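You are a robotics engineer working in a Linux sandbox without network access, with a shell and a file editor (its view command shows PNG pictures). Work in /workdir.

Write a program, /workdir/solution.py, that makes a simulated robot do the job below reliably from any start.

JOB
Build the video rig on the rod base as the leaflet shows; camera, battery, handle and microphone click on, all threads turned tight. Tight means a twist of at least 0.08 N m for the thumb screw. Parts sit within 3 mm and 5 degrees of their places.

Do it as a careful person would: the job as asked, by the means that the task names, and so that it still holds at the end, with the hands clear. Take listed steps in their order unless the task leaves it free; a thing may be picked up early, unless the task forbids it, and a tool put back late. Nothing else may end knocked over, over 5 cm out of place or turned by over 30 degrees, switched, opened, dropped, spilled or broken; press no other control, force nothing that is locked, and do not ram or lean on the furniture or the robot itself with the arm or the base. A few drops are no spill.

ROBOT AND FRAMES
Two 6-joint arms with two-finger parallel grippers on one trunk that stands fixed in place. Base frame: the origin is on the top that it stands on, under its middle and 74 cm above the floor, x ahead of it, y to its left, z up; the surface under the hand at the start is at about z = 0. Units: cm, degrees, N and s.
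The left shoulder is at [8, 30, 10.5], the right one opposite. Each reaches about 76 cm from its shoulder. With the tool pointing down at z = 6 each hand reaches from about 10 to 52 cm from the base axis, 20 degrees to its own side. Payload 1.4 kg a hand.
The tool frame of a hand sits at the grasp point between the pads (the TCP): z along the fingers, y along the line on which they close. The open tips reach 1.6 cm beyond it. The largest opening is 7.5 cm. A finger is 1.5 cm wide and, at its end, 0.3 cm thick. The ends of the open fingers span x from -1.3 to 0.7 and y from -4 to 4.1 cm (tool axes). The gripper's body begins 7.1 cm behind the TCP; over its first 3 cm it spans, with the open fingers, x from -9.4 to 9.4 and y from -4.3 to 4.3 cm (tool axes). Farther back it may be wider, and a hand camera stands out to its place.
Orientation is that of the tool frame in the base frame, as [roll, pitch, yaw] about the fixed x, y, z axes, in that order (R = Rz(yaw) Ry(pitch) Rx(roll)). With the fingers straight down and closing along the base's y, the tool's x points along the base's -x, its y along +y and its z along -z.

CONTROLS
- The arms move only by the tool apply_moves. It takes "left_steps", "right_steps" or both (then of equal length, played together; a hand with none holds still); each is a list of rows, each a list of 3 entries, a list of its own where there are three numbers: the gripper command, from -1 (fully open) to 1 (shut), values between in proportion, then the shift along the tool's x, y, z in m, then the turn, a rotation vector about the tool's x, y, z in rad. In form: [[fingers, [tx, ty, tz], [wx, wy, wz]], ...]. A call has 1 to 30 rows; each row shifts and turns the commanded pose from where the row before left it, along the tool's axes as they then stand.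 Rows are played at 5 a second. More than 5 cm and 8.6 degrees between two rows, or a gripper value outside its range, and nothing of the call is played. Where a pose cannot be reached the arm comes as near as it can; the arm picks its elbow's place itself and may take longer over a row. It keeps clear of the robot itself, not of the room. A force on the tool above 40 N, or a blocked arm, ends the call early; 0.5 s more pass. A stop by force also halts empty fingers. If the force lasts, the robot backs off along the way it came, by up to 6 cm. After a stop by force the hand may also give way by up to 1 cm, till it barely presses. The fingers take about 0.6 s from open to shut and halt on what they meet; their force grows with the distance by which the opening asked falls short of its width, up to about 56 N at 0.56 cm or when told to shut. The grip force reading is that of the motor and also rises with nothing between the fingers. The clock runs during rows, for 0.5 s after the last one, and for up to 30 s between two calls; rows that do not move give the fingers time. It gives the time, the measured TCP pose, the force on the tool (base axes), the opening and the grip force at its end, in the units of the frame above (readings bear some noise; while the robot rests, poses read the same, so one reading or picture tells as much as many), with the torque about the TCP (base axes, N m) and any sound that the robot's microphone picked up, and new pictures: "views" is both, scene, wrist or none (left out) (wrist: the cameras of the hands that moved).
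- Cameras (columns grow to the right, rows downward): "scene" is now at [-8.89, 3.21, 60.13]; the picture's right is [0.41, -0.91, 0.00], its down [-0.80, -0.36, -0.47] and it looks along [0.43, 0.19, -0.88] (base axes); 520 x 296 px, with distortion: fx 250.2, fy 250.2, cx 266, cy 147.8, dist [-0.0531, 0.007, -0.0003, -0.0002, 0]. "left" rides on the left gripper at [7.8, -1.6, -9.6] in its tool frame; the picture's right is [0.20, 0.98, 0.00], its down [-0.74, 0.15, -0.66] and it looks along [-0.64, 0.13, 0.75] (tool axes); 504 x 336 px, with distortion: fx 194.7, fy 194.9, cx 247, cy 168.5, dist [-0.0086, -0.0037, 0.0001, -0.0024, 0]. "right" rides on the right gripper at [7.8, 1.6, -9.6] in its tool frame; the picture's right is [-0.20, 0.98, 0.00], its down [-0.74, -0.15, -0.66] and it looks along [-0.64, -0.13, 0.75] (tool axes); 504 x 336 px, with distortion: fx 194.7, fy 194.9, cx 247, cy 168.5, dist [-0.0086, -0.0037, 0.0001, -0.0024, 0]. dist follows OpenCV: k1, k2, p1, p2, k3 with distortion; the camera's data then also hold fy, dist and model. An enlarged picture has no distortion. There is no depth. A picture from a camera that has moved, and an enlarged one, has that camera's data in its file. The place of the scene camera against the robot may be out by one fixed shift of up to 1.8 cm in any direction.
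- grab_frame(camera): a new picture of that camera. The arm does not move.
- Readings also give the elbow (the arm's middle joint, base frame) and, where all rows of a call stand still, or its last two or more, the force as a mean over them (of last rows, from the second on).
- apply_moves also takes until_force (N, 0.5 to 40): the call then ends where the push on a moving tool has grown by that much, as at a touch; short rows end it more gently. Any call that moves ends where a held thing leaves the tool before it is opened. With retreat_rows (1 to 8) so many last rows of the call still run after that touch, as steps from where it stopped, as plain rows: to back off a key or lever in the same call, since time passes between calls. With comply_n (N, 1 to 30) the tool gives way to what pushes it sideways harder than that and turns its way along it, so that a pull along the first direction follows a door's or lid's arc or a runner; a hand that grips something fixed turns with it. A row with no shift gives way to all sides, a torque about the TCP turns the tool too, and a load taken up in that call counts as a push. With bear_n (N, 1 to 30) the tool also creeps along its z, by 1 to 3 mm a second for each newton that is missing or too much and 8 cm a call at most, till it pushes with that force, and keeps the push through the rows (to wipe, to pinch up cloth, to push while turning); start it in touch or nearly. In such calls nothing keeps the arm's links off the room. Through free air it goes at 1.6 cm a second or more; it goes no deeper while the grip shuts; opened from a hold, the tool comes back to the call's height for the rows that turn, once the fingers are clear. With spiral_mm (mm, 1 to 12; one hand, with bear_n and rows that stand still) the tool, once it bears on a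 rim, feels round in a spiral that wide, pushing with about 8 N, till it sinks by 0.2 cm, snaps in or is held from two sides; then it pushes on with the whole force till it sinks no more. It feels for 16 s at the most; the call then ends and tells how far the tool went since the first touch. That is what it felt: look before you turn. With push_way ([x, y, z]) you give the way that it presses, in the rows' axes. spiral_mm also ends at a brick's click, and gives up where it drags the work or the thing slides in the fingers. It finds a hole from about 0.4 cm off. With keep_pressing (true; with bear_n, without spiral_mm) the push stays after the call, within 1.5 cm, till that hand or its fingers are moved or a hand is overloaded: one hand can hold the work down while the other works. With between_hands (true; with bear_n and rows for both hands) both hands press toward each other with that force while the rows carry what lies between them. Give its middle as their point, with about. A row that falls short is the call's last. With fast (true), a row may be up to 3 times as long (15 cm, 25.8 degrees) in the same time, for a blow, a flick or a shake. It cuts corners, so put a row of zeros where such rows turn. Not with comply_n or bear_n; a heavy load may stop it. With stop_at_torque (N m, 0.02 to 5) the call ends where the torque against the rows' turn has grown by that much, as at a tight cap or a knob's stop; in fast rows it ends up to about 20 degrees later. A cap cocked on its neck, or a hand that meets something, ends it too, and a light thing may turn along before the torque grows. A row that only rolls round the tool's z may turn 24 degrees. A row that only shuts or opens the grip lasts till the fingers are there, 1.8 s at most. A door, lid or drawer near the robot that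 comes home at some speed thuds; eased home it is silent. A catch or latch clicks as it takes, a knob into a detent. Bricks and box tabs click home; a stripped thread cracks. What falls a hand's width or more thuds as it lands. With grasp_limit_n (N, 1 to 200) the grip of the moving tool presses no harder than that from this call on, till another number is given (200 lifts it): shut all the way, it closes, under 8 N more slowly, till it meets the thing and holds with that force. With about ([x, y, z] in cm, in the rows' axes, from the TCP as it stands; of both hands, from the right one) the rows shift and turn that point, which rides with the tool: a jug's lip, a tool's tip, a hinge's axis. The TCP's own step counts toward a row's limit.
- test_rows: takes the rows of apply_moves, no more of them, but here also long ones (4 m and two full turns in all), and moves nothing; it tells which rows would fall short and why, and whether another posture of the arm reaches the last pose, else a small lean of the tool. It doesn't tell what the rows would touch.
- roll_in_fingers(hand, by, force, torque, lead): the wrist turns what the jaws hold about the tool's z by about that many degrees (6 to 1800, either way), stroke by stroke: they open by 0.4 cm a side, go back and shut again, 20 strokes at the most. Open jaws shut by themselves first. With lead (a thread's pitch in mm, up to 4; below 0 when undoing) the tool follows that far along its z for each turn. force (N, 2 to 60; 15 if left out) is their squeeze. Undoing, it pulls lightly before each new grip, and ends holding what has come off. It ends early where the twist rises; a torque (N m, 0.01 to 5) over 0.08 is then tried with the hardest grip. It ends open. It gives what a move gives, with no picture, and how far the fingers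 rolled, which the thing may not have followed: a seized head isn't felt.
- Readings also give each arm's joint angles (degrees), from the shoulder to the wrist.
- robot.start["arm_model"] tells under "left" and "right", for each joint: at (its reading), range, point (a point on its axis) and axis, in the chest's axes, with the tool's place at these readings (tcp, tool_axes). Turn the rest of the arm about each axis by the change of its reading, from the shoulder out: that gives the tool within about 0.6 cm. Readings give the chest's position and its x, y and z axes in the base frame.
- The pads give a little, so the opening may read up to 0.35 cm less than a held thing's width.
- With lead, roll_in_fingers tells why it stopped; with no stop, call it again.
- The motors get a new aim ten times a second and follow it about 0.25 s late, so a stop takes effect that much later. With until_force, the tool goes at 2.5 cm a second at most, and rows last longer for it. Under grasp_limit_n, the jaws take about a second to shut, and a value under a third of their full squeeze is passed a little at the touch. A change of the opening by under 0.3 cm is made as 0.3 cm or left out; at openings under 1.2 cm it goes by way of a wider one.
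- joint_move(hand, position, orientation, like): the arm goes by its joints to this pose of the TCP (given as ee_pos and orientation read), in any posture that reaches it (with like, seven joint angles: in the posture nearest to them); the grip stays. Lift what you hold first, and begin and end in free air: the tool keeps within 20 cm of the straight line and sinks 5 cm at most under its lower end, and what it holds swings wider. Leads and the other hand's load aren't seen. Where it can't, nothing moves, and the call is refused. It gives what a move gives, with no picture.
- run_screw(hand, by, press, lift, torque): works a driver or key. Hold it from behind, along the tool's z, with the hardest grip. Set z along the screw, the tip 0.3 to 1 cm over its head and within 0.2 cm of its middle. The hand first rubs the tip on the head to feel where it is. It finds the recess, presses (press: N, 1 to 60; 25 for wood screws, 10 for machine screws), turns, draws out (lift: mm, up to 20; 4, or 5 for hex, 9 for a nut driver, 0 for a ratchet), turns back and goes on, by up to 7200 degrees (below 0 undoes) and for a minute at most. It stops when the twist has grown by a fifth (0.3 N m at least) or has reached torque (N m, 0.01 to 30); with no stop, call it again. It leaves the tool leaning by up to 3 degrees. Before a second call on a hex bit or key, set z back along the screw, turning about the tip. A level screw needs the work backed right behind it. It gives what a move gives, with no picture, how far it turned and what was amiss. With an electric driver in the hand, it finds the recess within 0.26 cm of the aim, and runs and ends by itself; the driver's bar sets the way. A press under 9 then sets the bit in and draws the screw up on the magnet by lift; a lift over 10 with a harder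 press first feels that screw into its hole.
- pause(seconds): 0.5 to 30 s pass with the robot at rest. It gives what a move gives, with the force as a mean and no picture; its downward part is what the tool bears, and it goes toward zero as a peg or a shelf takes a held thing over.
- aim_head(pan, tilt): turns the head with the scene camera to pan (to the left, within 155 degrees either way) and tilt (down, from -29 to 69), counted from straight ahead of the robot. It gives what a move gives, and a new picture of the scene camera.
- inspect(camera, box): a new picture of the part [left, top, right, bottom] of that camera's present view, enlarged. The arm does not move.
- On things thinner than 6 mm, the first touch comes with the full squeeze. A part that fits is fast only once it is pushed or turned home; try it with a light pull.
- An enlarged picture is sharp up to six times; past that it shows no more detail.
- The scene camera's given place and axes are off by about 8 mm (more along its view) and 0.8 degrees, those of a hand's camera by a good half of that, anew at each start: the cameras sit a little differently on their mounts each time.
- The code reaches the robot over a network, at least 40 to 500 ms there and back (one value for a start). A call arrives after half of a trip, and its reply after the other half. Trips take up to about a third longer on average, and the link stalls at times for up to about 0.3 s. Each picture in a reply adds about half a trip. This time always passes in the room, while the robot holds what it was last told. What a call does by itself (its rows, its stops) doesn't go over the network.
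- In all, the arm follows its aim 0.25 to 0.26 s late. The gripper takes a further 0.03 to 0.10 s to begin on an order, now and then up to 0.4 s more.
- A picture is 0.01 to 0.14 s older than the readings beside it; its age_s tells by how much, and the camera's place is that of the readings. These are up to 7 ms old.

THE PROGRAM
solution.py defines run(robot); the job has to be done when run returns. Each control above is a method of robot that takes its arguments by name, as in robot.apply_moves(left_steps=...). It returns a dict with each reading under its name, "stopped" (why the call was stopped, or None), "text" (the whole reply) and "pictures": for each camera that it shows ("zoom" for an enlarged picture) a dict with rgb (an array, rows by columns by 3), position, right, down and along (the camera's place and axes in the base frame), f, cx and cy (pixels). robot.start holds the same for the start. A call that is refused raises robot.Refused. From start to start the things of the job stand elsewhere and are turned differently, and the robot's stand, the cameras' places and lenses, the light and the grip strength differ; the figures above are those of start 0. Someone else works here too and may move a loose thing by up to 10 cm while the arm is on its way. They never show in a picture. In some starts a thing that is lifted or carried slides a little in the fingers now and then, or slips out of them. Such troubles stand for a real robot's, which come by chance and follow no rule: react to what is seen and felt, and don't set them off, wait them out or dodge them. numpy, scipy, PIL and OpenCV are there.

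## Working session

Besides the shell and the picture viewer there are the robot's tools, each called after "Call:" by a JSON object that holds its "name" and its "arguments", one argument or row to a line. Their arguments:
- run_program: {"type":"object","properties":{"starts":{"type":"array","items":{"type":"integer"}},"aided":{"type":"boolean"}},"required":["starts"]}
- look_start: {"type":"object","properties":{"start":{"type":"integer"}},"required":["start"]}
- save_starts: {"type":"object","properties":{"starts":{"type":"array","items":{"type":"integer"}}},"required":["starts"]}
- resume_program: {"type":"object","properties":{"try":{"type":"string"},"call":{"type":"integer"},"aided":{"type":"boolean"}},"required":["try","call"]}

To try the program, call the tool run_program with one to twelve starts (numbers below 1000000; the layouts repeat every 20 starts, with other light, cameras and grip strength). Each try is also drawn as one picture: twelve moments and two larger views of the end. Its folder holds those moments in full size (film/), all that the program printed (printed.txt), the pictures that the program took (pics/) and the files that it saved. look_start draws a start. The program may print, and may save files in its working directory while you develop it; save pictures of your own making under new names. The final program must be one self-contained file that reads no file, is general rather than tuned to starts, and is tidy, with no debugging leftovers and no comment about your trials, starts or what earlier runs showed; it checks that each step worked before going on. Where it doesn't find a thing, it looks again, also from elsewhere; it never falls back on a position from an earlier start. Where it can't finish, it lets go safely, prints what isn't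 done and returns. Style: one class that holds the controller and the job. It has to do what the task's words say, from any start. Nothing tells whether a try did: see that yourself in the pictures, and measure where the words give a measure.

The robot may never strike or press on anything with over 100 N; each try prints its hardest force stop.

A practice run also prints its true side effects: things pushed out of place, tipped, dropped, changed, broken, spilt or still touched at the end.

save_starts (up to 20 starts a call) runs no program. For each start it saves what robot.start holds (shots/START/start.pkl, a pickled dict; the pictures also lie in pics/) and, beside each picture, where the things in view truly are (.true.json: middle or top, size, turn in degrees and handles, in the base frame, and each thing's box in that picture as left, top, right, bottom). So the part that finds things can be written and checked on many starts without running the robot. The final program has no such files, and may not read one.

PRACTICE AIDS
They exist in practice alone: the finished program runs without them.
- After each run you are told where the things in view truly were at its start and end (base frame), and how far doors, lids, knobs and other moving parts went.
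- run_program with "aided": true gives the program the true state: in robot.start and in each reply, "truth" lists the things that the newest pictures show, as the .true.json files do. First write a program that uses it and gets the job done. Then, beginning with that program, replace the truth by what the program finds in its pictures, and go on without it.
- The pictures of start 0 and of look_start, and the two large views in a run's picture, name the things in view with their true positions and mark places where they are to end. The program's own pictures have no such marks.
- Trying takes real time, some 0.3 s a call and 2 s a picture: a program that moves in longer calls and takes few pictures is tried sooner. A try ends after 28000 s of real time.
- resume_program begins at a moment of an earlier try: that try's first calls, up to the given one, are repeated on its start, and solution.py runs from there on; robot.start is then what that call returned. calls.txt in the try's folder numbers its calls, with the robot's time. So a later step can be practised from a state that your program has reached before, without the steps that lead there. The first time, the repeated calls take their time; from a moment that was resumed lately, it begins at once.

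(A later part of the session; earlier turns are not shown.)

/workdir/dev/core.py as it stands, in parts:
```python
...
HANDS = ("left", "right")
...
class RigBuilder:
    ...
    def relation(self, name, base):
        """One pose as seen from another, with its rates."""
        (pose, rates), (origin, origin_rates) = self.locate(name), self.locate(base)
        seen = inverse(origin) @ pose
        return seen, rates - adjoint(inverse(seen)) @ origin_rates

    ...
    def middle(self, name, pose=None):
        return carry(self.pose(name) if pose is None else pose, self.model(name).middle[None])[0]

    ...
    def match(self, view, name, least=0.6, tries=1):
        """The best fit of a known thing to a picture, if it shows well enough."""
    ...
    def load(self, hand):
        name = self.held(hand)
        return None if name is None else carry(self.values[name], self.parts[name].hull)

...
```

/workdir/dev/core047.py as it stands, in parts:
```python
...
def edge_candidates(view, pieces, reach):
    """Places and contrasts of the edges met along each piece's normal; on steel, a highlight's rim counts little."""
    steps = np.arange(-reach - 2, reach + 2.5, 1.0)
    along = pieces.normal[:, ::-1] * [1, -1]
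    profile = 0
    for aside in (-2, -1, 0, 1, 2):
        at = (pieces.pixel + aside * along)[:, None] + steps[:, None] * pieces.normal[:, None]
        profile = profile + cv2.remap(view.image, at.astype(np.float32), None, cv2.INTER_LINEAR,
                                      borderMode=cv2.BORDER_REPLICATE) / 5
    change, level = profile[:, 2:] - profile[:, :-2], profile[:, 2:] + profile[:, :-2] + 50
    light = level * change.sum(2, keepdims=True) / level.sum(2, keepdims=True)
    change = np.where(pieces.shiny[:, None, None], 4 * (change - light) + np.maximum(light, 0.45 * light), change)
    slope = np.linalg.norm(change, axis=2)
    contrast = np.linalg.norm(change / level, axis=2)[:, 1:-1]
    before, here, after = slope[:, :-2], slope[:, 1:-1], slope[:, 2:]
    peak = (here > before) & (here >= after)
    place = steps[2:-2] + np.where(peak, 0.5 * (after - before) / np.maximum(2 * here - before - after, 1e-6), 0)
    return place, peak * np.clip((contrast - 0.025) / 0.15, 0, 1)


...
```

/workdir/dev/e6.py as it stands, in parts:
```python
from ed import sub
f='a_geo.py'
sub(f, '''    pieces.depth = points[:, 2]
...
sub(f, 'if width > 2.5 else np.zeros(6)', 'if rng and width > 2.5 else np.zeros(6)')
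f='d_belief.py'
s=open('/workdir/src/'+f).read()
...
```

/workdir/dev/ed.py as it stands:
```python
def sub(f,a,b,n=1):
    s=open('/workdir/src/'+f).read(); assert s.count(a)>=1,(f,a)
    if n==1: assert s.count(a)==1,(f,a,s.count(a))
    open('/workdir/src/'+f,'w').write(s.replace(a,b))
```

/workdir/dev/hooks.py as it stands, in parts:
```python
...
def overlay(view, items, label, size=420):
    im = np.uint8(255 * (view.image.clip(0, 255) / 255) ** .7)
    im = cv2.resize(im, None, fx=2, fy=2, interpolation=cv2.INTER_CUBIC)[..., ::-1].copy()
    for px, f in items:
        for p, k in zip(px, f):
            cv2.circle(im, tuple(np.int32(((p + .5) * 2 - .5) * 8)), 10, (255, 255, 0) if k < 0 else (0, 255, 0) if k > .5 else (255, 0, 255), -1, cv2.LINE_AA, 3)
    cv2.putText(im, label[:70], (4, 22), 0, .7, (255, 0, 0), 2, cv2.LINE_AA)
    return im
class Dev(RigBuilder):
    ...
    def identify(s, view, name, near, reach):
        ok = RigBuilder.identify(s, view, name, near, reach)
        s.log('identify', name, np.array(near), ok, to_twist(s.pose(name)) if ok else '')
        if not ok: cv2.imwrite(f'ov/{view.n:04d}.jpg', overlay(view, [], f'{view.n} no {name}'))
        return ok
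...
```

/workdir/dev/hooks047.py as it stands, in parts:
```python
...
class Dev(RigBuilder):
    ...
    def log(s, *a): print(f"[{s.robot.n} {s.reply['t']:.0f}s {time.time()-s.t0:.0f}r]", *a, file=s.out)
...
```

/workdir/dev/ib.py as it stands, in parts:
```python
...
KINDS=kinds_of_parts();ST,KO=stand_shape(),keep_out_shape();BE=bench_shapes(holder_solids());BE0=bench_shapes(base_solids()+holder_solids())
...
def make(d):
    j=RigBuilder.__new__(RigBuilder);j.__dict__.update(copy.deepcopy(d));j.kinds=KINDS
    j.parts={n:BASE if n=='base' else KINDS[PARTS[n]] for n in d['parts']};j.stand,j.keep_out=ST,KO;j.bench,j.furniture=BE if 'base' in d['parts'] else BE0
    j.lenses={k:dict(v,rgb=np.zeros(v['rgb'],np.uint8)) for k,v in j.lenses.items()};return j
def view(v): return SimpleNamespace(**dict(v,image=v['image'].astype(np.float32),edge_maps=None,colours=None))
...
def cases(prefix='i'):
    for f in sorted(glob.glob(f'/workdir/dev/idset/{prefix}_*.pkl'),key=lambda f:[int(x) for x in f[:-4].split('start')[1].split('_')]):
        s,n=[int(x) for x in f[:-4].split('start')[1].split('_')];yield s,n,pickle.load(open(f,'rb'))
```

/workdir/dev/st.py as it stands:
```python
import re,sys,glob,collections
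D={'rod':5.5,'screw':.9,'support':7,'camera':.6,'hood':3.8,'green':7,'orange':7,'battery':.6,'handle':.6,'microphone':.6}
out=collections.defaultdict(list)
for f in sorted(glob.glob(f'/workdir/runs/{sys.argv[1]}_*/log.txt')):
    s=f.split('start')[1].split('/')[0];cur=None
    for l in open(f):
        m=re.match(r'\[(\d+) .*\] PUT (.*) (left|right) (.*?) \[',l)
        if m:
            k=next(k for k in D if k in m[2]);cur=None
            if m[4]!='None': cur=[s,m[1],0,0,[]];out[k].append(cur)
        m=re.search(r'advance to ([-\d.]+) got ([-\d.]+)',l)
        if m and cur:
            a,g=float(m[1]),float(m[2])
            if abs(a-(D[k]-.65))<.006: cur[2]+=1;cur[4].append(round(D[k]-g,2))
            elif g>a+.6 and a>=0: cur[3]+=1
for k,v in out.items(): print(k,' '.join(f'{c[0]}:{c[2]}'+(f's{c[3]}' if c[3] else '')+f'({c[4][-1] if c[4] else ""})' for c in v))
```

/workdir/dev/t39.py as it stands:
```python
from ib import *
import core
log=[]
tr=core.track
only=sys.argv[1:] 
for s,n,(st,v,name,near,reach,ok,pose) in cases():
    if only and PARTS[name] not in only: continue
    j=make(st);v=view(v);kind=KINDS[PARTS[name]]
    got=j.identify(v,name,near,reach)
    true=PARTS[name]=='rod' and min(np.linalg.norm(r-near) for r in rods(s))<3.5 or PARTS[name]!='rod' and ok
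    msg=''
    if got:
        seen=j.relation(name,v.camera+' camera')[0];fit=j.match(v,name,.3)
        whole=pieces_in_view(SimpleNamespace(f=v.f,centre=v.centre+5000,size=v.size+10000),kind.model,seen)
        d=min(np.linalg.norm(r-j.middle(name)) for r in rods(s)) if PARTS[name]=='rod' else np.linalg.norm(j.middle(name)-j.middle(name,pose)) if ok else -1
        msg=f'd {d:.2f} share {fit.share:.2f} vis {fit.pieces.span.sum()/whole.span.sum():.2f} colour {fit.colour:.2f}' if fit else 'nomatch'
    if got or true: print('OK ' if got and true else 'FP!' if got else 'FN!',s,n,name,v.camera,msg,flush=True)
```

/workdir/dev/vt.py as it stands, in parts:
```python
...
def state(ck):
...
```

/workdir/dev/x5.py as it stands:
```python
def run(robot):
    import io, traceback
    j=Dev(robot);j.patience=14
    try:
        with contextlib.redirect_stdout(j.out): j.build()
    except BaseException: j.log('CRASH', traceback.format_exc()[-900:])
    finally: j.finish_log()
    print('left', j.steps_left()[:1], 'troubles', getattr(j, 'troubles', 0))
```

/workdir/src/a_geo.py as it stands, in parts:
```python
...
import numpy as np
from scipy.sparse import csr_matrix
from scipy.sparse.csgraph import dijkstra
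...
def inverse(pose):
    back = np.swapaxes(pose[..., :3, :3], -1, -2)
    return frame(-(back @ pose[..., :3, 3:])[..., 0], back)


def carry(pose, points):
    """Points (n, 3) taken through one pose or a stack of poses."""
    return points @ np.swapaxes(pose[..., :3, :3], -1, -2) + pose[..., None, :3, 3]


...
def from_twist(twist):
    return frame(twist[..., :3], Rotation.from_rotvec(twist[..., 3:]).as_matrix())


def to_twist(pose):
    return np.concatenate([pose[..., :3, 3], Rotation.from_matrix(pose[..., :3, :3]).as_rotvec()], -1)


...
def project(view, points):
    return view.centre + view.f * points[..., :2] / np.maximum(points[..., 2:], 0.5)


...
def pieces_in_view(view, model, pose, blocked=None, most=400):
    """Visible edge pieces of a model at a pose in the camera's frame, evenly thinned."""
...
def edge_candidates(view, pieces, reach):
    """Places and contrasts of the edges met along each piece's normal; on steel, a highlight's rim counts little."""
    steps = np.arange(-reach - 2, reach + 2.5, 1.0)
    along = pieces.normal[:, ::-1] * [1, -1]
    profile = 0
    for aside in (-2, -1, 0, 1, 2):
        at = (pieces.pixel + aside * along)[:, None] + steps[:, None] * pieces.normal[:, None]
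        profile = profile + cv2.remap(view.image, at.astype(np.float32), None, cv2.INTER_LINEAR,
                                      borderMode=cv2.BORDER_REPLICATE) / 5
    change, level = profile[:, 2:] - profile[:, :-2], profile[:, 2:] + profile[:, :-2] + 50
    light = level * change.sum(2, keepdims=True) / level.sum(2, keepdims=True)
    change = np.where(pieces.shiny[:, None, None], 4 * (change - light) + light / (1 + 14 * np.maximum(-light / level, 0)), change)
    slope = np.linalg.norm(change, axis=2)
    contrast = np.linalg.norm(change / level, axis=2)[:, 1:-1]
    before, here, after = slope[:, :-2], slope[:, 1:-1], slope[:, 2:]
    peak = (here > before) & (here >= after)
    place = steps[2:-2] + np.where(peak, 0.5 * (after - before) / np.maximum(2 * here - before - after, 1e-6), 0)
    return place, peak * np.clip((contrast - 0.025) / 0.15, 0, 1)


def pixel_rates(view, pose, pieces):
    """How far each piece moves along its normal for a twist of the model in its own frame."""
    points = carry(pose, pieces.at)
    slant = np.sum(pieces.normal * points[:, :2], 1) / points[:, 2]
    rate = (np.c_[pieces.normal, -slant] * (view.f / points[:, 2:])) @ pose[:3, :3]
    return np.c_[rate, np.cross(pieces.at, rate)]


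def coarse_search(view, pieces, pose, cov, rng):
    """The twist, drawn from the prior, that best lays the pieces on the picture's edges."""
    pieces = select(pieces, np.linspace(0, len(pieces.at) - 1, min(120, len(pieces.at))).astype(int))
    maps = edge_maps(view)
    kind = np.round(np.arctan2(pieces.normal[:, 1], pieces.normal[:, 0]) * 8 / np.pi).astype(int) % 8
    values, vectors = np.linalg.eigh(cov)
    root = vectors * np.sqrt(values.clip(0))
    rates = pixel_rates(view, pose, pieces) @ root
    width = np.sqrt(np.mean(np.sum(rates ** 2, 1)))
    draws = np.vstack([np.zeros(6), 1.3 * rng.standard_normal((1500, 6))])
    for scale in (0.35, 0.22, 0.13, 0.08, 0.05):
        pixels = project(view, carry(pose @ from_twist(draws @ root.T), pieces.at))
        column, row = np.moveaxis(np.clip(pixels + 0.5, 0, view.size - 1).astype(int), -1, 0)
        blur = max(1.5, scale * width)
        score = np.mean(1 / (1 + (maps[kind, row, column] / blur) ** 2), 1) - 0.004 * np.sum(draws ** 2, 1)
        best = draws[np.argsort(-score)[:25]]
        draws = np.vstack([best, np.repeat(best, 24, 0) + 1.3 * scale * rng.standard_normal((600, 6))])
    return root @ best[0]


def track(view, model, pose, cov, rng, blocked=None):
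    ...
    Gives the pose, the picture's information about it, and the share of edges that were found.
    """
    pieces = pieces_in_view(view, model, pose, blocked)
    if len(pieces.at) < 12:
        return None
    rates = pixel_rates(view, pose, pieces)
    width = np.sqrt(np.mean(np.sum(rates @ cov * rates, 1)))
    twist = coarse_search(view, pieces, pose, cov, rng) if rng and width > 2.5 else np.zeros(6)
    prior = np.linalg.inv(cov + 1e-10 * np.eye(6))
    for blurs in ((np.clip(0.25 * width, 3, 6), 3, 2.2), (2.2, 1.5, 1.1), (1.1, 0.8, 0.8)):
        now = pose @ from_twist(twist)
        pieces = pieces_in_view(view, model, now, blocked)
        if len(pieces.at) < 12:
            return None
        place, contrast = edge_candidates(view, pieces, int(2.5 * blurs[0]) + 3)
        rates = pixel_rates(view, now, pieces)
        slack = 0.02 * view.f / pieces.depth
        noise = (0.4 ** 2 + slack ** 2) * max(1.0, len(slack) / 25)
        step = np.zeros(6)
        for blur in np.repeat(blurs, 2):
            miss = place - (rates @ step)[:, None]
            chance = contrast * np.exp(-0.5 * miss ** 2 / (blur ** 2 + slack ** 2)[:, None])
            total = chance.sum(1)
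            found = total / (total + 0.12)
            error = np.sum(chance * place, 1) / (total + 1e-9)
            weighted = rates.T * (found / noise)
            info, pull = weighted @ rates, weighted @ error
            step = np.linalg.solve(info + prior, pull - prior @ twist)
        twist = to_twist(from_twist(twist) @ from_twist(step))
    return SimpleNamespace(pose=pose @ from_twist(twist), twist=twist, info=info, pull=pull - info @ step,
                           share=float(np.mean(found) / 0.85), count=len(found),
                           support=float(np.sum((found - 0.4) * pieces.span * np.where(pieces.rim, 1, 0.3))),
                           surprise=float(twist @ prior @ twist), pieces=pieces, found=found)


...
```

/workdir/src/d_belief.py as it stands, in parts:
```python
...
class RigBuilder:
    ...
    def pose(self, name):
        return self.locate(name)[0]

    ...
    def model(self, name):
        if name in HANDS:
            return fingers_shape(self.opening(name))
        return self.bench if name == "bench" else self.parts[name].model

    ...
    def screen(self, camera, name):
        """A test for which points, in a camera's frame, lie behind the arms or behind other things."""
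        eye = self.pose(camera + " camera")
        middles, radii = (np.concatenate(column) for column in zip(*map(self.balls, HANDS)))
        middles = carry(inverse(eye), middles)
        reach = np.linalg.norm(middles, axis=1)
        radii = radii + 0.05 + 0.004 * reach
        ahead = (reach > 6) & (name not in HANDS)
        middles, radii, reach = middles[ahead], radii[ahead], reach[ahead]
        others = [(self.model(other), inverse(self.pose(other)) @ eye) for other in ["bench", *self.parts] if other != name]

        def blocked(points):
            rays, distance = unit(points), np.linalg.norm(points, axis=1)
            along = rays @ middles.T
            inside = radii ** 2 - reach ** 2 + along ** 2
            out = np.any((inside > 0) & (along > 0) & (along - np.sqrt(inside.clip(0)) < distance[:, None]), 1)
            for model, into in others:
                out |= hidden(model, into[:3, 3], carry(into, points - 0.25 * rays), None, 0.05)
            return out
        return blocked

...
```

View /tmp/o.png

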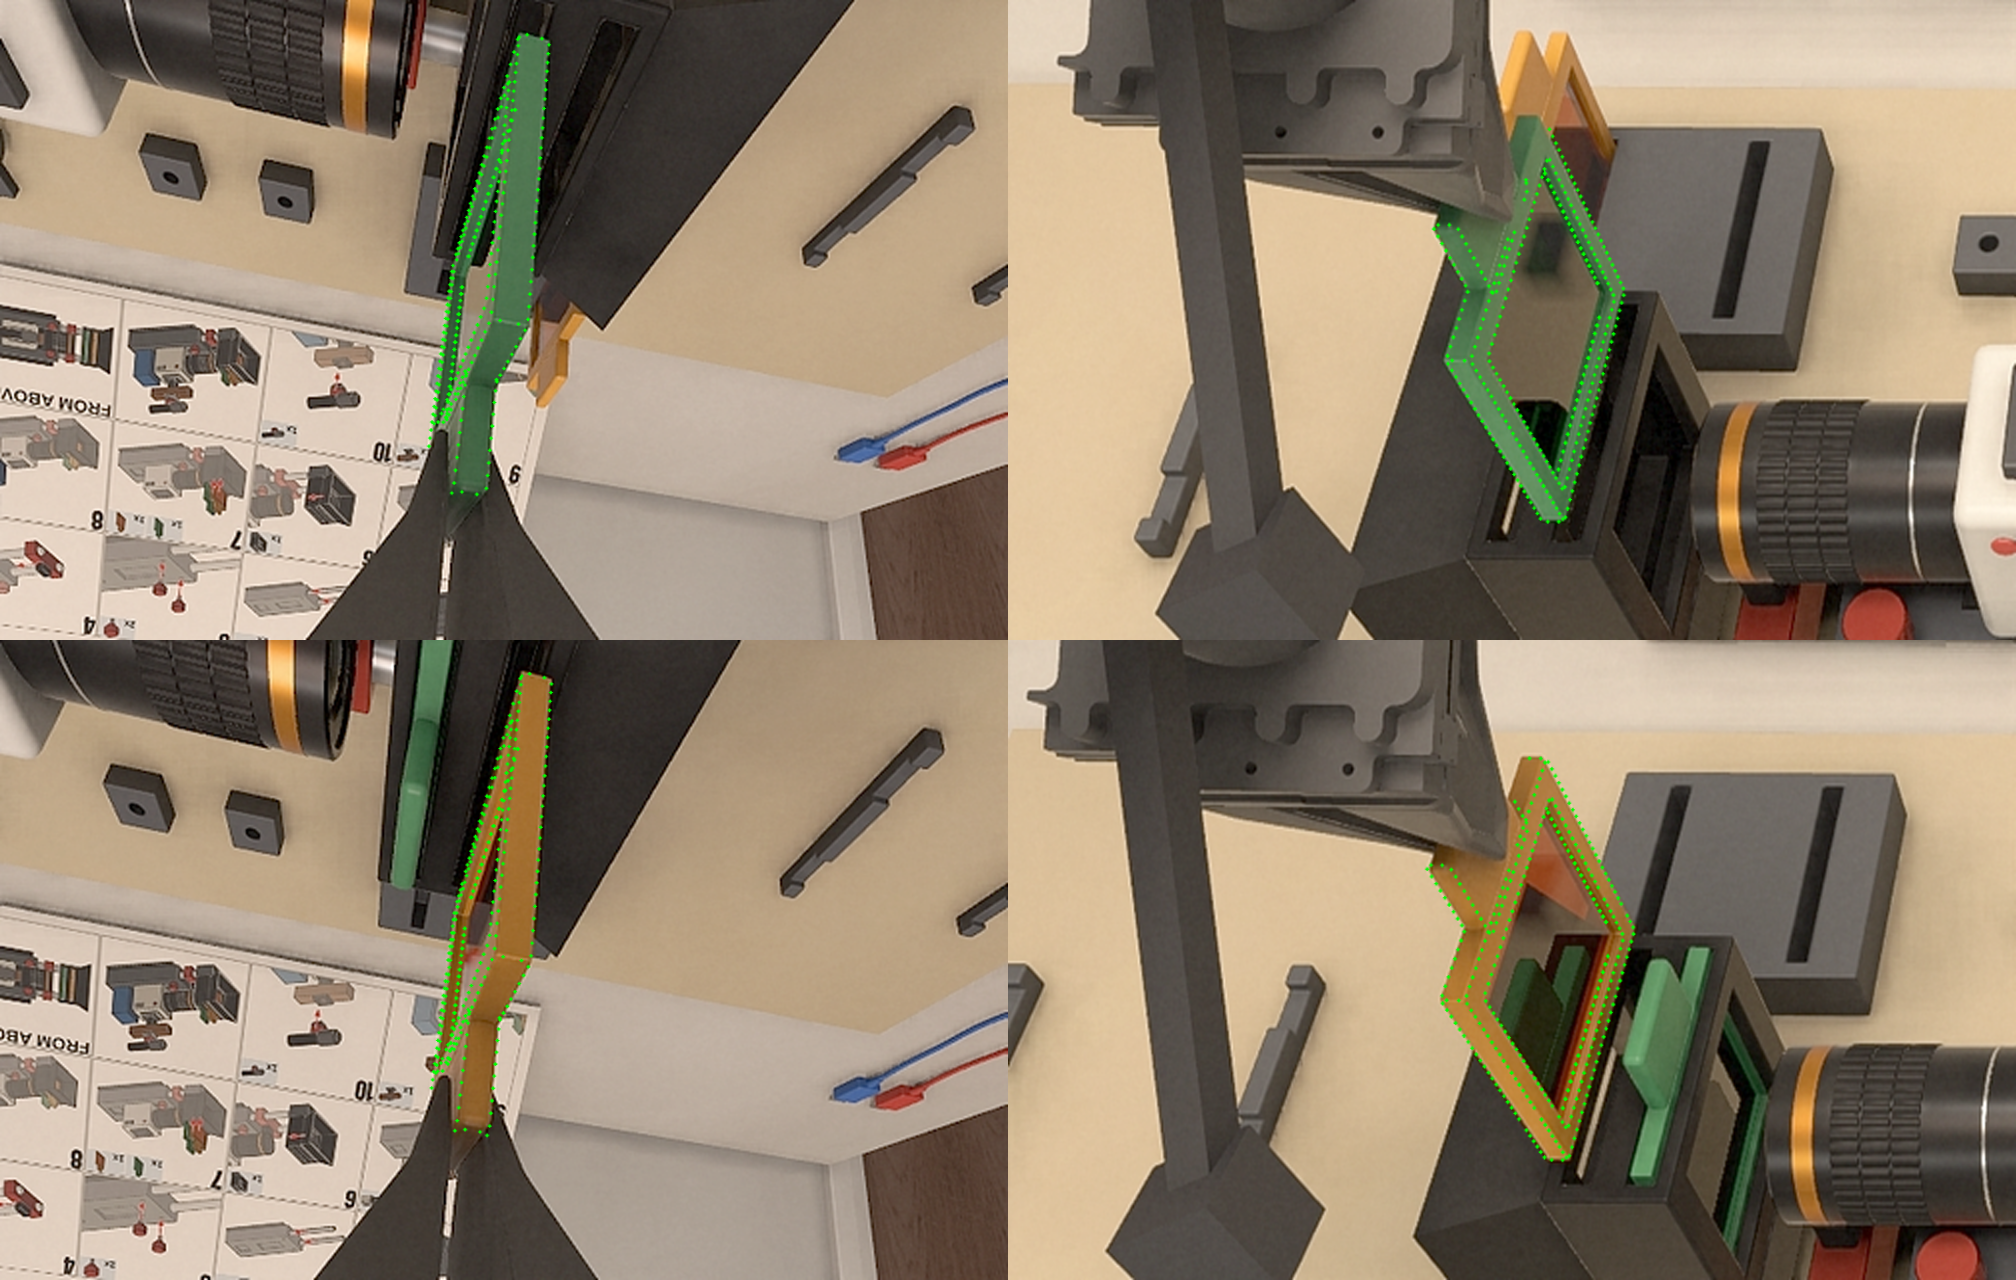

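```bash
cd /workdir/dev; python3 st.py 047; cat > t44.py <<'EOF'
from vt import *
import glob,re,os
for run in sorted(glob.glob('/workdir/runs/047_*')):
    cs=sorted(int(os.path.basename(f)[:-4]) for f in glob.glob(run+'/ck/*.pkl'))
    for l in open(run+'/log.txt'):
        m=re.match(r'\[(\d+) .*\] (DONE|VERIFY) (green filter|orange filter|hood|lens support|far rod|near rod)(.*)',l)
        if m:
            j=state(f'{run}/ck/{min(c for c in cs if c>=int(m[1]))}.pkl');name=j.placed.get(m[3],m[3])
            if name not in j.entered: continue
            to=j.entered[name].to;seen=j.relation(name,to.carrier)[0]
            print(m[3][:6],m[2][0],run[-2:],j.middle(name,seen)-j.middle(name,to.offset),np.degrees(to_twist(seen)[3:]).round(1),'in base',j.middle(name,j.relation(name,'base')[0]))
EOF
python3 t44.py | sort -s -k1,1 | cut -c1-110
```

```text
rod 0:1(0.52) 0:1(0.33) 1:1(0.65) 10:1(0.57) 11:1s1(0.48) 11:1s3(0.31) 12:1(0.74) 12:9(-0.6) 12:4(-0.27) 2:1s1(0.32) 2:1(0.67) 4:1(0.64) 4:1(0.48) 5:1s11(0.49) 5:1(0.63) 6:4s1(0.46) 6:1(0.5) 7:3s3(0.71) 7:1s6(0.42) 8:3(0.37) 8:1(0.45) 9:1s1(0.4) 9:1(0.46)
screw 0:1(0.36) 0:1(0.35) 11:1(0.44) 11:1(0.47) 2:1(0.44) 2:1(0.41) 4:3(0.31) 4:1(0.31) 5:3(0.41) 5:1(0.43) 6:1(0.37) 6:1(0.37) 8:1(0.47) 8:1(0.37) 9:1(0.43) 9:1(0.44)
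support 0:1(0.67) 11:1(0.52) 2:1(0.48) 4:1(0.52) 5:1(0.7) 6:1(0.4) 8:1(0.46) 9:1(0.52)
camera 0:1(0.41) 11:1(0.41) 2:1(0.43) 4:1(0.41) 5:1(0.28) 6:1(0.44) 8:1(0.36) 9:1(0.43)
hood 0:1s1(0.31) 11:4(0.47) 2:2(0.51) 4:1(0.56) 5:1s1(0.41) 6:2(0.36) 8:1(0.46) 9:0() 9:3(0.62)
green 0:1(0.56) 11:1(0.56) 2:1(0.61) 4:1(0.6) 5:1(0.6) 6:1(0.54) 8:2s24(0.3) 8:1s9(0.38) 8:1(0.69) 9:1(0.68)
orange 0:1(0.59) 11:1s24(0.31) 11:1(0.73) 2:1(0.68) 4:1(0.62) 5:1(0.56) 6:1(0.77) 8:1s24(0.3) 8:1s12(0.39) 8:1s12(0.39) 8:1(0.64) 9:2(0.64)
battery 0:1(0.47) 11:2(0.52) 2:1(0.51) 4:1(0.45) 5:1(0.51) 6:1(0.54) 8:1(0.43) 9:1(0.17)
handle 0:1(0.43) 11:1(0.37) 2:1(0.37) 4:1(0.41) 5:1(0.41) 6:1(0.42) 8:1(0.44) 9:1(0.37)
microphone 0:1(0.37) 11:1(0.38) 2:1(0.38) 4:1(0.39) 5:1(0.38) 6:1(0.38) 8:1(0.3) 9:1(0.43)
far ro D t0 [ 0.    0.02 -0.06] [-0.5 -0.  -0. ] in base [ 3.   10.52  2.94]
far ro D t1 [-0.01  0.01 -0.05] [-0.7 -0.   0.2] in base [ 2.99 10.51  2.95]
far ro D 10 [-0.02  0.04 -0.02] [-0.4 -0.   0.5] in base [ 2.98 10.54  2.98]
far ro D 11 [-0.01  0.19 -0.03] [-0.8  0.   0.3] in base [ 2.99 10.69  2.97]
far ro D 12 [-0.02 -0.03 -0.04] [-0.7 -0.   0.1] in base [ 2.98 10.47  2.96]
far ro D t2 [-0.04  0.02 -0.04] [-0.6 -0.   0.6] in base [ 2.96 10.52  2.96]
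far ro D t4 [-0.03 -0.08 -0.01] [-0.3  0.   0.6] in base [ 2.97 10.42  2.99]
far ro D t5 [ 0.04  0.06 -0.09] [-0.5 -0.   0.9] in base [ 3.04 10.56  2.91]
far ro D t6 [-0.02  0.04 -0.02] [-1.1 -0.   0.3] in base [ 2.98 10.54  2.98]
far ro D t7 [-0.01  0.04 -0.03] [-0.5  0.   0.5] in base [ 2.99 10.54  2.97]
far ro D t8 [-0.03 -0.08 -0.02] [-0.5  0.   0.5] in base [ 2.97 10.42  2.98]
far ro D t9 [-0.03 -0.1  -0.03] [-0.8  0.   0.3] in base [ 2.97 10.4   2.97]
green  D t0 [0.05 0.   0.14] [ 1.6 -0.  -0.1] in base [ 0.06 14.68  9.49]
green  V t0 [-0.02  0.07  0.32] [ 7.  -2.2 -2.5] in base [ 0.06 14.79  9.58]
green  D t0 [0.05 0.08 0.18] [1.1 0.6 0.1] in base [ 0.1 14.9  9.5]
green  V t0 [0.13 0.21 0.21] [ 3.9 -0.6 -0.8] in base [ 0.17 14.98  9.55]
green  D t0 [0.09 0.1  0.26] [ 1.  -0.1  0.1] in base [ 0.1  14.94  9.66]
green  D 11 [0.   0.03 0.03] [-0.3 -0.2 -0.6] in base [ 0.04 14.67  9.35]
green  V 11 [ 0.03 -0.05 -0.02] [-0.3  0.3 -0.2] in base [ 0.09 14.61  9.29]
green  D t2 [-0.01  0.11  0.14] [1.1 0.1 0.1] in base [ 0.02 14.74  9.45]
green  V t2 [-0.03  0.08  0.15] [ 0.9 -0.3  0.1] in base [ 0.07 14.74  9.45]
green  D t4 [ 0.04 -0.01  0.03] [ 1.1  0.7 -0.8] in base [ 0.07 14.69  9.31]
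green  V t4 [ 0.06 -0.03  0.21] [ 0.8  0.3 -0.1] in base [ 0.15 14.69  9.5 ]
green  D t5 [0.04 0.06 0.12] [1.4 0.  0.1] in base [ 0.11 14.83  9.4 ]
green  V t5 [ 0.05 -0.06  0.09] [-0.6  0.6 -0. ] in base [ 0.18 14.76  9.38]
green  V t5 [0.07 0.03 0.16] [1.2 0.2 0.1] in base [ 0.12 14.7   9.42]
green  D t6 [-0.01 -0.03  0.04] [ 0.5  0.4 -0.9] in base [ 0.03 14.59  9.37]
green  V t6 [ 0.04 -0.06  0.07] [ 0.1  0.7 -0.1] in base [ 0.13 14.6   9.42]
green  D t8 [-0.    0.   -0.03] [0.2 0.4 0. ] in base [-0.15 14.63  9.26]
green  V t8 [0.05 0.06 0.12] [ 0.   0.5 -0.2] in base [ 0.19 14.7   9.41]
green  D t9 [-0.01 -0.05 -0.01] [ 0.6 -0.1 -0.8] in base [-0.05 14.61  9.3 ]
green  V t9 [-0.04 -0.06  0.05] [ 0.3  0.  -0.2] in base [ 0.   14.65  9.38]
hood D t0 [-0.02  0.13  0.03] [-0.4  0.3  0.1] in base [-0.02 17.    6.96]
hood V t0 [ 0.09  0.14 -0.01] [-1.   0.3 -0.9] in base [ 0.09 17.01  6.92]
hood V t0 [0.08 0.19 0.08] [-0.4  0.1 -1.5] in base [ 0.08 17.06  7.01]
hood D 11 [0.03 0.04 0.03] [-0.6  0.2  0.3] in base [ 0.03 16.91  6.96]
hood V 11 [0.06 0.07 0.05] [-0.7  0.4 -0.4] in base [ 0.06 16.94  6.98]
hood D t2 [-0.01  0.05  0.03] [-0.4  0.2  0.3] in base [-0.01 16.92  6.96]
hood V t2 [0.08 0.04 0.03] [-1.1  0.5 -0.2] in base [ 0.08 16.91  6.96]
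hood D t4 [ 0.01  0.05 -0.01] [-1.1  0.2 -0.3] in base [ 0.01 16.92  6.92]
hood V t4 [0.06 0.09 0.01] [-1.3  0.6 -0.4] in base [ 0.06 16.96  6.94]
hood D t5 [0.02 0.16 0.02] [-0.7  0.6 -0.1] in base [ 0.02 17.03  6.95]
hood V t5 [0.14 0.23 0.01] [-1.   0.3 -0.9] in base [ 0.14 17.1   6.94]
hood D t5 [-0.01  0.07  0.01] [-0.7  0.6  0.2] in base [-0.01 16.94  6.94]
hood V t5 [-0.    0.09  0.01] [-0.5  0.6  0.2] in base [-0.   16.96  6.94]
hood D t6 [0.   0.05 0.03] [-0.2  0.5  0.5] in base [ 0.   16.92  6.96]
hood V t6 [0.07 0.05 0.08] [-0.8  0.7 -0.4] in base [ 0.07 16.92  7.01]
hood D t8 [-0.06  0.07 -0.05] [-0.4 -0.5  0.1] in base [-0.06 16.94  6.88]
hood V t8 [0.1  0.05 0.02] [-0.7  0.7 -0.1] in base [ 0.1  16.92  6.95]
hood D t9 [-0.    0.05  0.03] [-0.5  0.1 -0.2] in base [-0.   16.92  6.96]
hood V t9 [0.04 0.11 0.07] [-0.8  0.7 -0.9] in base [ 0.04 16.98  7.  ]
lens s D t0 [-0.04  0.03 -0.04] [-0.2  0.1 -0.1] in base [-0.04 11.43  3.64]
lens s D 11 [-0.    0.15 -0.02] [ 0.  -0.1 -0.1] in base [-0.   11.55  3.67]
lens s D t2 [-0.06 -0.01 -0.05] [-0.1 -0.1 -0.1] in base [-0.06 11.39  3.64]
lens s D t4 [-0.07  0.08 -0.06] [ 0.1  0.1 -0.2] in base [-0.07 11.48  3.62]
lens s D t5 [-0.07 -0.03 -0.06] [-0.2  0.1 -0.3] in base [-0.07 11.37  3.62]
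lens s D t6 [-0.02  0.06 -0.03] [ 0.1  0.2 -0.2] in base [-0.02 11.46  3.66]
lens s D t8 [-0.05  0.1  -0.05] [-0.4  0.2  0.3] in base [-0.05 11.5   3.63]
lens s D t9 [ 0.02  0.05 -0.01] [ 0.7 -0.3  0.3] in base [ 0.02 11.45  3.68]
near r D t0 [-0.04 -0.09  0.01] [-0.5  0.   0.1] in base [-3.04 10.41  3.01]
near r D 11 [-0.01  0.04 -0.02] [-0.5 -0.   0.3] in base [-3.01 10.54  2.98]
near r D t2 [-0.03  0.07 -0.04] [-1.2  0.  -0.2] in base [-3.03 10.57  2.96]
near r D t4 [-0.05 -0.08  0.01] [-0.7  0.   0.4] in base [-3.05 10.42  3.01]
near r D t5 [-0.05 -0.09 -0.  ] [-0.7  0.   0.3] in base [-3.05 10.41  3.  ]
near r D t6 [-0.    0.05 -0.01] [-0.7  0.  -0.3] in base [-3.   10.55  2.99]
near r D t8 [ 0.02 -0.12 -0.  ] [-0.3 -0.   0.2] in base [-2.98 10.38  3.  ]
near r D t9 [-0.02  0.06 -0.06] [-0.8 -0.  -0. ] in base [-3.02 10.56  2.94]
orange D t0 [0.05 0.06 0.12] [ 2.   0.3 -0.3] in base [ 0.08 16.52  9.48]
orange V t0 [0.08 0.11 0.2 ] [ 3.7  0.  -0.2] in base [ 0.19 16.63  9.43]
orange D t0 [0.06 0.04 0.11] [ 2.1 -0.3 -0.5] in base [ 0.11 16.66  9.43]
orange V t0 [0.04 0.08 0.18] [ 3.5 -0.4 -0.2] in base [ 0.11 16.65  9.51]
orange D 11 [ 0.03  0.05 -0.05] [ 0.6  0.4 -0.3] in base [ 0.05 16.48  9.32]
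orange V 11 [-0.01 -0.01  0.02] [ 0.1  0.2 -0.1] in base [ 0.07 16.45  9.31]
orange D t2 [0.06 0.02 0.1 ] [1.2 0.1 0. ] in base [ 0.08 16.44  9.42]
orange V t2 [ 0.07 -0.04  0.09] [ 0.8 -0.1 -0. ] in base [ 0.18 16.41  9.36]
orange D t4 [0.03 0.06 0.04] [1.2 0.3 0. ] in base [ 0.08 16.59  9.29]
orange V t4 [0.01 0.02 0.13] [ 0.9  0.  -0. ] in base [ 0.11 16.53  9.38]
orange D t5 [0.04 0.07 0.09] [ 1.9  0.2 -0.1] in base [ 0.11 16.66  9.38]
orange V t5 [ 0.05 -0.03  0.1 ] [-0.6  1.1 -0.3] in base [ 0.2  16.56  9.36]
orange V t5 [0.08 0.12 0.21] [3.  0.3 0.3] in base [ 0.11 16.58  9.46]
orange D t5 [0.01 0.09 0.07] [ 1.8  0.3 -0.4] in base [ 0.02 16.63  9.37]
orange D t6 [ 0.02 -0.01  0.01] [ 0.6  0.6 -0.5] in base [ 0.06 16.4   9.35]
orange V t6 [ 0.01 -0.07  0.04] [ 0.1  0.3 -0.2] in base [ 0.11 16.38  9.36]
orange D t8 [0.01 0.07 0.13] [0.1 0.2 0.3] in base [ 0.11 16.49  9.46]
orange V t8 [0.04 0.04 0.02] [-0.6  0.3  0. ] in base [ 0.18 16.49  9.28]
orange D t9 [0.01 0.05 0.05] [ 1.1 -0.1 -0.4] in base [-0.02 16.54  9.36]
orange V t9 [-0.   -0.03 -0.02] [ 0.3  0.3 -0.2] in base [ 0.07 16.47  9.29]
```

```bash
cd /workdir/dev; cat > fin.py <<'EOF'
"true end places relative to the base, from an aided run's last replies"
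import pickle,glob,sys,numpy as np,collections
np.set_printoptions(suppress=True,linewidth=190,precision=2)
NOM={'rig rod':(3,10.5,3),'thumb screw':(3,7.4,5.2),'lens support':(0,11.4,3.6),'box camera':(0,4.7,8.1),'matte box hood':(0,16.9,6.8),'green filter slide':(0,14.6,9.3),'orange filter slide':(0,16.4,9.3),'block battery':(0,-6.1,8),'top handle':(0,.8,14.4),'rig microphone':(0,.2,19.1)}
tot=collections.defaultdict(list)
for run in sorted(glob.glob(f'/workdir/runs/{sys.argv[1]}_*')):
    last={}
    for c in pickle.load(open(run+'/calls.pkl','rb')):
        for t in c[3].get('truth') or []:
            if 'centre' in t: last[t['name'],t['centre'][0]>last.get(('rod base',0),{'centre':[0]})['centre'][0] if t['name'] in('rig rod','thumb screw') else 0]=t
    if ('rig microphone',0) not in last or last['rig microphone',0]['centre'][2]<15: continue
    b=last['rod base',0];a=np.radians((b['yaw']+45)%90-45);R=np.array([[np.cos(a),np.sin(a),0],[-np.sin(a),np.cos(a),0],[0,0,1]]);out=f"{run[-2:]} base{b['centre'][:2]} {b['yaw']}"
    for (n,side),t in last.items():
        if n in NOM:
            d=R@(np.array(t['centre'])-[*b['centre'][:2],0])-np.array(NOM[n])*[1 if side else -1,1,1];tot[n].append(d)
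            if np.linalg.norm(d)>.17: out+=f' | {n.split()[-2][:3]}{n.split()[-1][:3]} {d}'
    print(out)
for n,v in tot.items(): print(n,np.mean(v,0),np.std(v,0))
EOF
python3 fin.py 047; python3 - <<'EOF'
import pickle
c=pickle.load(open('/workdir/runs/047_start2/calls.pkl','rb'))
for x in c[::-1]:
    t=[t for t in x[3].get('truth') or [] if 'hood' in t['name'] or 'base' in t['name']]
    if t: print(t);break
EOF
```

```text
t0 base[25.0, 7.0] -90.0 | boxhoo [0.1 0.2 0. ] | filsli [0.1 0.2 0. ] | filsli [0.2 0.3 0. ]
11 base[30.0, -8.1] -90.0 | rigrod [ 0.1  0.1 -0.1] | lensup [0.1 0.2 0. ] | boxhoo [0.2 0.1 0. ] | filsli [0.2 0.1 0. ] | filsli [0.2 0.1 0. ] | rigrod [ 0.1  0.1 -0.1]
t2 base[30.0, 7.0] -90.0 | filsli [0.2 0.  0. ]
t4 base[30.0, 2.0] -90.0 | filsli [0.2 0.1 0. ]
t5 base[30.0, 11.9] -90.0 | rigrod [-0.1  0.1 -0.1]
t6 base[30.0, -8.0] -90.0 | boxhoo [0.2 0.  0. ] | filsli [0.2 0.  0. ] | filsli [0.2 0.  0. ]
t8 base[30.1, -8.1] -91.0 | lensup [0.2  0.01 0.  ] | boxhoo [0.2  0.01 0.  ] | filsli [0.31 0.01 0.  ] | filsli [0.34 0.11 0.  ]
t9 base[30.0, -8.0] -90.0
rig rod [ 0.03  0.02 -0.1 ] [0.07 0.05 0.  ]
matte box hood [0.13 0.06 0.  ] [0.07 0.07 0.  ]
orange filter slide [0.15 0.06 0.  ] [0.09 0.07 0.  ]
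green filter slide [0.14 0.1  0.  ] [0.12 0.09 0.  ]
thumb screw [ 0.01 -0.01  0.  ] [0.06 0.04 0.  ]
box camera [-0.01  0.    0.  ] [0.03 0.   0.  ]
block battery [ 0. -0.  0.] [0. 0. 0.]
top handle [0.01 0.   0.  ] [0.03 0.   0.  ]
rig microphone [0.02 0.01 0.  ] [0.04 0.03 0.  ]
lens support [0.04 0.05 0.  ] [0.09 0.07 0.  ]
[{'name': 'matte box hood', 'centre': [30.1, 23.9, 6.8], 'size': [6.4, 10.8, 10.6], 'yaw': -90.0, 'tilt': 1, 'foot_top_z': [1.5, 12.2]}]
```

```bash
cd /workdir/dev; python3 - <<'EOF'
from ed import sub
sub('a_geo.py','''4 * (change - light) + light / (1 + 14 * np.maximum(-light / level, 0)), change)''','''4 * (change - light) + np.maximum(light, 0.45 * light), change)''')
sub('a_geo.py','''def coarse_search(view''','''def mirage_rates(view, pieces):
    """How far reflections may seem to move either long side of a steel rod, at its one end and at the other."""
    long = pieces.shiny & (np.abs(pieces.along[:, 1]) > 0.99)
    first = pieces.normal @ pieces.normal[long.argmax()] > 0
    rates = np.c_[first, ~first][:, :, None] * (0.5 + np.outer(pieces.at[:, 1], (1, -1)) / 14)[:, None]
    return rates.reshape(-1, 4) * (0.07 * long * view.f / pieces.depth)[:, None]


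def coarse_search(view''')
sub('a_geo.py','''    prior = np.linalg.inv(cov + 1e-10 * np.eye(6))
''','''    prior, step = block_diag(np.linalg.inv(cov + 1e-10 * np.eye(6)), np.eye(4)), np.zeros(10)
''')
sub('a_geo.py','''        rates = pixel_rates(view, now, pieces)
        slack''','''        rates = np.c_[pixel_rates(view, now, pieces), mirage_rates(view, pieces)]
        slack''')
sub('a_geo.py','''        step = np.zeros(6)
        for blur''','''        step[:6] = 0
        for blur''')
sub('a_geo.py','''            step = np.linalg.solve(info + prior, pull - prior @ twist)
        twist = to_twist(from_twist(twist) @ from_twist(step))
    return SimpleNamespace(pose=pose @ from_twist(twist), twist=twist, info=info, pull=pull - info @ step,
''','''            step = np.linalg.solve(info + prior, pull - prior[:, :6] @ twist)
        twist = to_twist(from_twist(twist) @ from_twist(step[:6]))
    kept = np.c_[np.eye(6), -info[:6, 6:] @ np.linalg.inv(info[6:, 6:] + np.eye(4))]
    info = kept @ info[:, :6]
    return SimpleNamespace(pose=pose @ from_twist(twist), twist=twist, info=info, pull=kept @ pull - info @ step[:6],
''')
sub('a_geo.py','''surprise=float(twist @ prior @ twist)''','''surprise=float(twist @ prior[:6, :6] @ twist + step[6:] @ step[6:])''')
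sub('a_geo.py','''from scipy.sparse import csr''','''from scipy.linalg import block_diag
from scipy.sparse import csr''')
sub('d_belief.py','''        others = [(self.model(other), inverse(self.pose(other)) @ eye) for other in ["bench", *self.parts] if other != name]
''','''        others = [(self.model(other), inverse(self.pose(other)) @ eye)
                  for other in ["bench", *self.parts, *{camera} & set(HANDS)] if other != name]
''')
EOF
python3 build.py x5.py;  python3 t39.py rod > /tmp/r2.txt & python3 vt.py rod screw green; wait; cat /tmp/r2.txt
```

```text
green   ha n12 fail0 share 0.94 min 0.88 off 0.7 max 2.5 sur 0.6 slips 0
green   sc n11 fail1 share 0.95 min 0.88 off 1.2 max 3.6 sur 0.8 slips 0
rod     ha n30 fail1 share 0.85 min 0.71 off 3.8 max 31.9 sur 3.2 slips 0
rod     sc n30 fail0 share 0.94 min 0.84 off 1.8 max 5.7 sur 1.7 slips 0
screw   ha n12 fail0 share 0.98 min 0.89 off 0.5 max 1.5 sur 0.2 slips 0
screw   sc n12 fail5 share 0.99 min 0.95 off 0.9 max 1.5 sur 0.4 slips 0
OK  0 18 rod 1 scene d 0.19 share 0.95 vis 1.00 colour 0.65
OK  0 19 rod 2 scene d 0.09 share 0.94 vis 1.00 colour 0.62
OK  1 18 rod 1 scene d 0.16 share 0.96 vis 1.00 colour 0.57
FP! 1 19 rod 2 scene nomatch
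FP! 1 20 rod 2 scene nomatch
OK  1 60 rod 2 left d 0.22 share 0.91 vis 1.00 colour 0.70
FP! 1 61 rod 2 left d 10.16 share 0.74 vis 0.82 colour 0.52
FP! 1 67 rod 2 scene nomatch
FP! 1 113 rod 2 scene nomatch
FP! 1 117 rod 2 left d 69.27 share 0.80 vis 0.74 colour 0.48
FP! 1 191 rod 2 scene nomatch
FP! 1 192 rod 2 scene nomatch
FP! 1 225 rod 2 scene nomatch
OK  2 18 rod 1 scene d 0.10 share 0.99 vis 1.00 colour 0.63
FP! 2 19 rod 2 scene nomatch
OK  2 20 rod 2 scene d 0.36 share 0.98 vis 1.00 colour 0.53
OK  4 18 rod 1 scene d 0.18 share 1.00 vis 0.94 colour 0.62
OK  4 20 rod 2 scene d 0.10 share 0.95 vis 1.00 colour 0.56
OK  5 18 rod 1 scene d 0.03 share 0.98 vis 1.00 colour 0.72
OK  5 19 rod 2 scene d 0.07 share 0.91 vis 1.00 colour 0.68
OK  6 18 rod 1 scene d 0.07 share 0.98 vis 1.00 colour 0.60
OK  6 19 rod 2 scene d 0.11 share 0.97 vis 1.00 colour 0.56
OK  7 18 rod 1 scene d 0.24 share 0.87 vis 1.00 colour 0.71
OK  7 19 rod 2 scene d 0.15 share 0.98 vis 1.00 colour 0.54
OK  8 18 rod 1 scene d 0.04 share 0.97 vis 1.00 colour 0.70
FP! 8 19 rod 2 scene nomatch
OK  8 20 rod 2 scene d 0.09 share 0.97 vis 1.00 colour 0.60
OK  9 18 rod 1 scene d 0.17 share 0.93 vis 1.00 colour 0.76
FP! 9 19 rod 2 scene nomatch
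OK  9 20 rod 2 scene d 0.07 share 0.93 vis 1.00 colour 0.58
OK  10 18 rod 1 scene d 0.17 share 0.95 vis 1.00 colour 0.66
FP! 10 19 rod 2 scene nomatch
FP! 10 20 rod 2 scene nomatch
FP! 10 21 rod 2 scene nomatch
FP! 10 71 rod 2 right d 58.88 share 0.88 vis 0.67 colour 0.59
FP! 10 77 rod 2 scene nomatch
FP! 10 78 rod 2 scene nomatch
FP! 10 79 rod 2 scene nomatch
FP! 10 133 rod 2 scene nomatch
FP! 10 134 rod 2 scene nomatch
FP! 10 135 rod 2 scene nomatch
FP! 10 161 rod 2 scene nomatch
FP! 10 162 rod 2 scene nomatch
FP! 10 163 rod 2 scene nomatch
FP! 10 181 rod 2 scene nomatch
FP! 10 182 rod 2 scene nomatch
FP! 10 183 rod 2 scene nomatch
FP! 10 202 rod 2 scene nomatch
FP! 10 203 rod 2 scene nomatch
FP! 10 204 rod 2 scene nomatch
FP! 10 221 rod 2 scene nomatch
FP! 10 222 rod 2 scene nomatch
FP! 10 223 rod 2 scene nomatch
FP! 10 241 rod 2 scene nomatch
OK  11 18 rod 1 scene d 0.27 share 0.90 vis 1.00 colour 0.62
OK  11 19 rod 2 scene d 0.05 share 0.92 vis 1.00 colour 0.61
OK  12 18 rod 1 scene d 0.07 share 0.97 vis 1.00 colour 0.72
OK  12 19 rod 2 scene d 0.14 share 0.97 vis 0.97 colour 0.60
```

```bash
cd /workdir/dev; cat > t40.py <<'EOF'
from ib import *
exec(open('hooks.py').read().split('class Dev')[0])
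ims=[]
for s,n,(st,v,name,near,reach,ok,pose) in cases():
    if (s,n) not in ((1,19),(1,61),(10,71),(1,117),(8,19),(10,19)): continue
    j=make(st);v=view(v);kind=KINDS['rod'];eye=j.pose(v.camera+' camera');ok=j.identify(v,name,near,reach)
    px=project(v,carry(inverse(eye),np.c_[np.full(200,27.2),np.linspace(-20,34,200),np.zeros(200)]))
    items=[(px,-np.ones(200))]
    if ok: print(s,n,to_twist(j.pose(name)));pc=pieces_in_view(v,kind.model,j.relation(name,v.camera+' camera')[0]);items.append((pc.pixel,np.ones(999)))
    ims.append(cv2.resize(overlay(v,items,f'{s} {n}'),(630,420)))
cv2.imwrite('/tmp/o.png',np.vstack([np.hstack(ims[k:k+3]) for k in range(0,6,3)]))
EOF
python3 t40.py
```

```text
1 19 [26.44 -0.59  0.7  -0.    0.18  3.07]
1 61 [25.47 22.56  0.75  0.   -0.   -3.06]
1 117 [ 23.11 -39.68   0.8    0.03   0.03   1.61]
8 19 [25.88  4.65  0.72  0.    0.19 -3.04]
10 19 [ 25.97 -17.77   0.88  -0.09   0.26  -2.92]
10 71 [ 27.24 -17.15   0.78   0.     0.06  -3.12]
```

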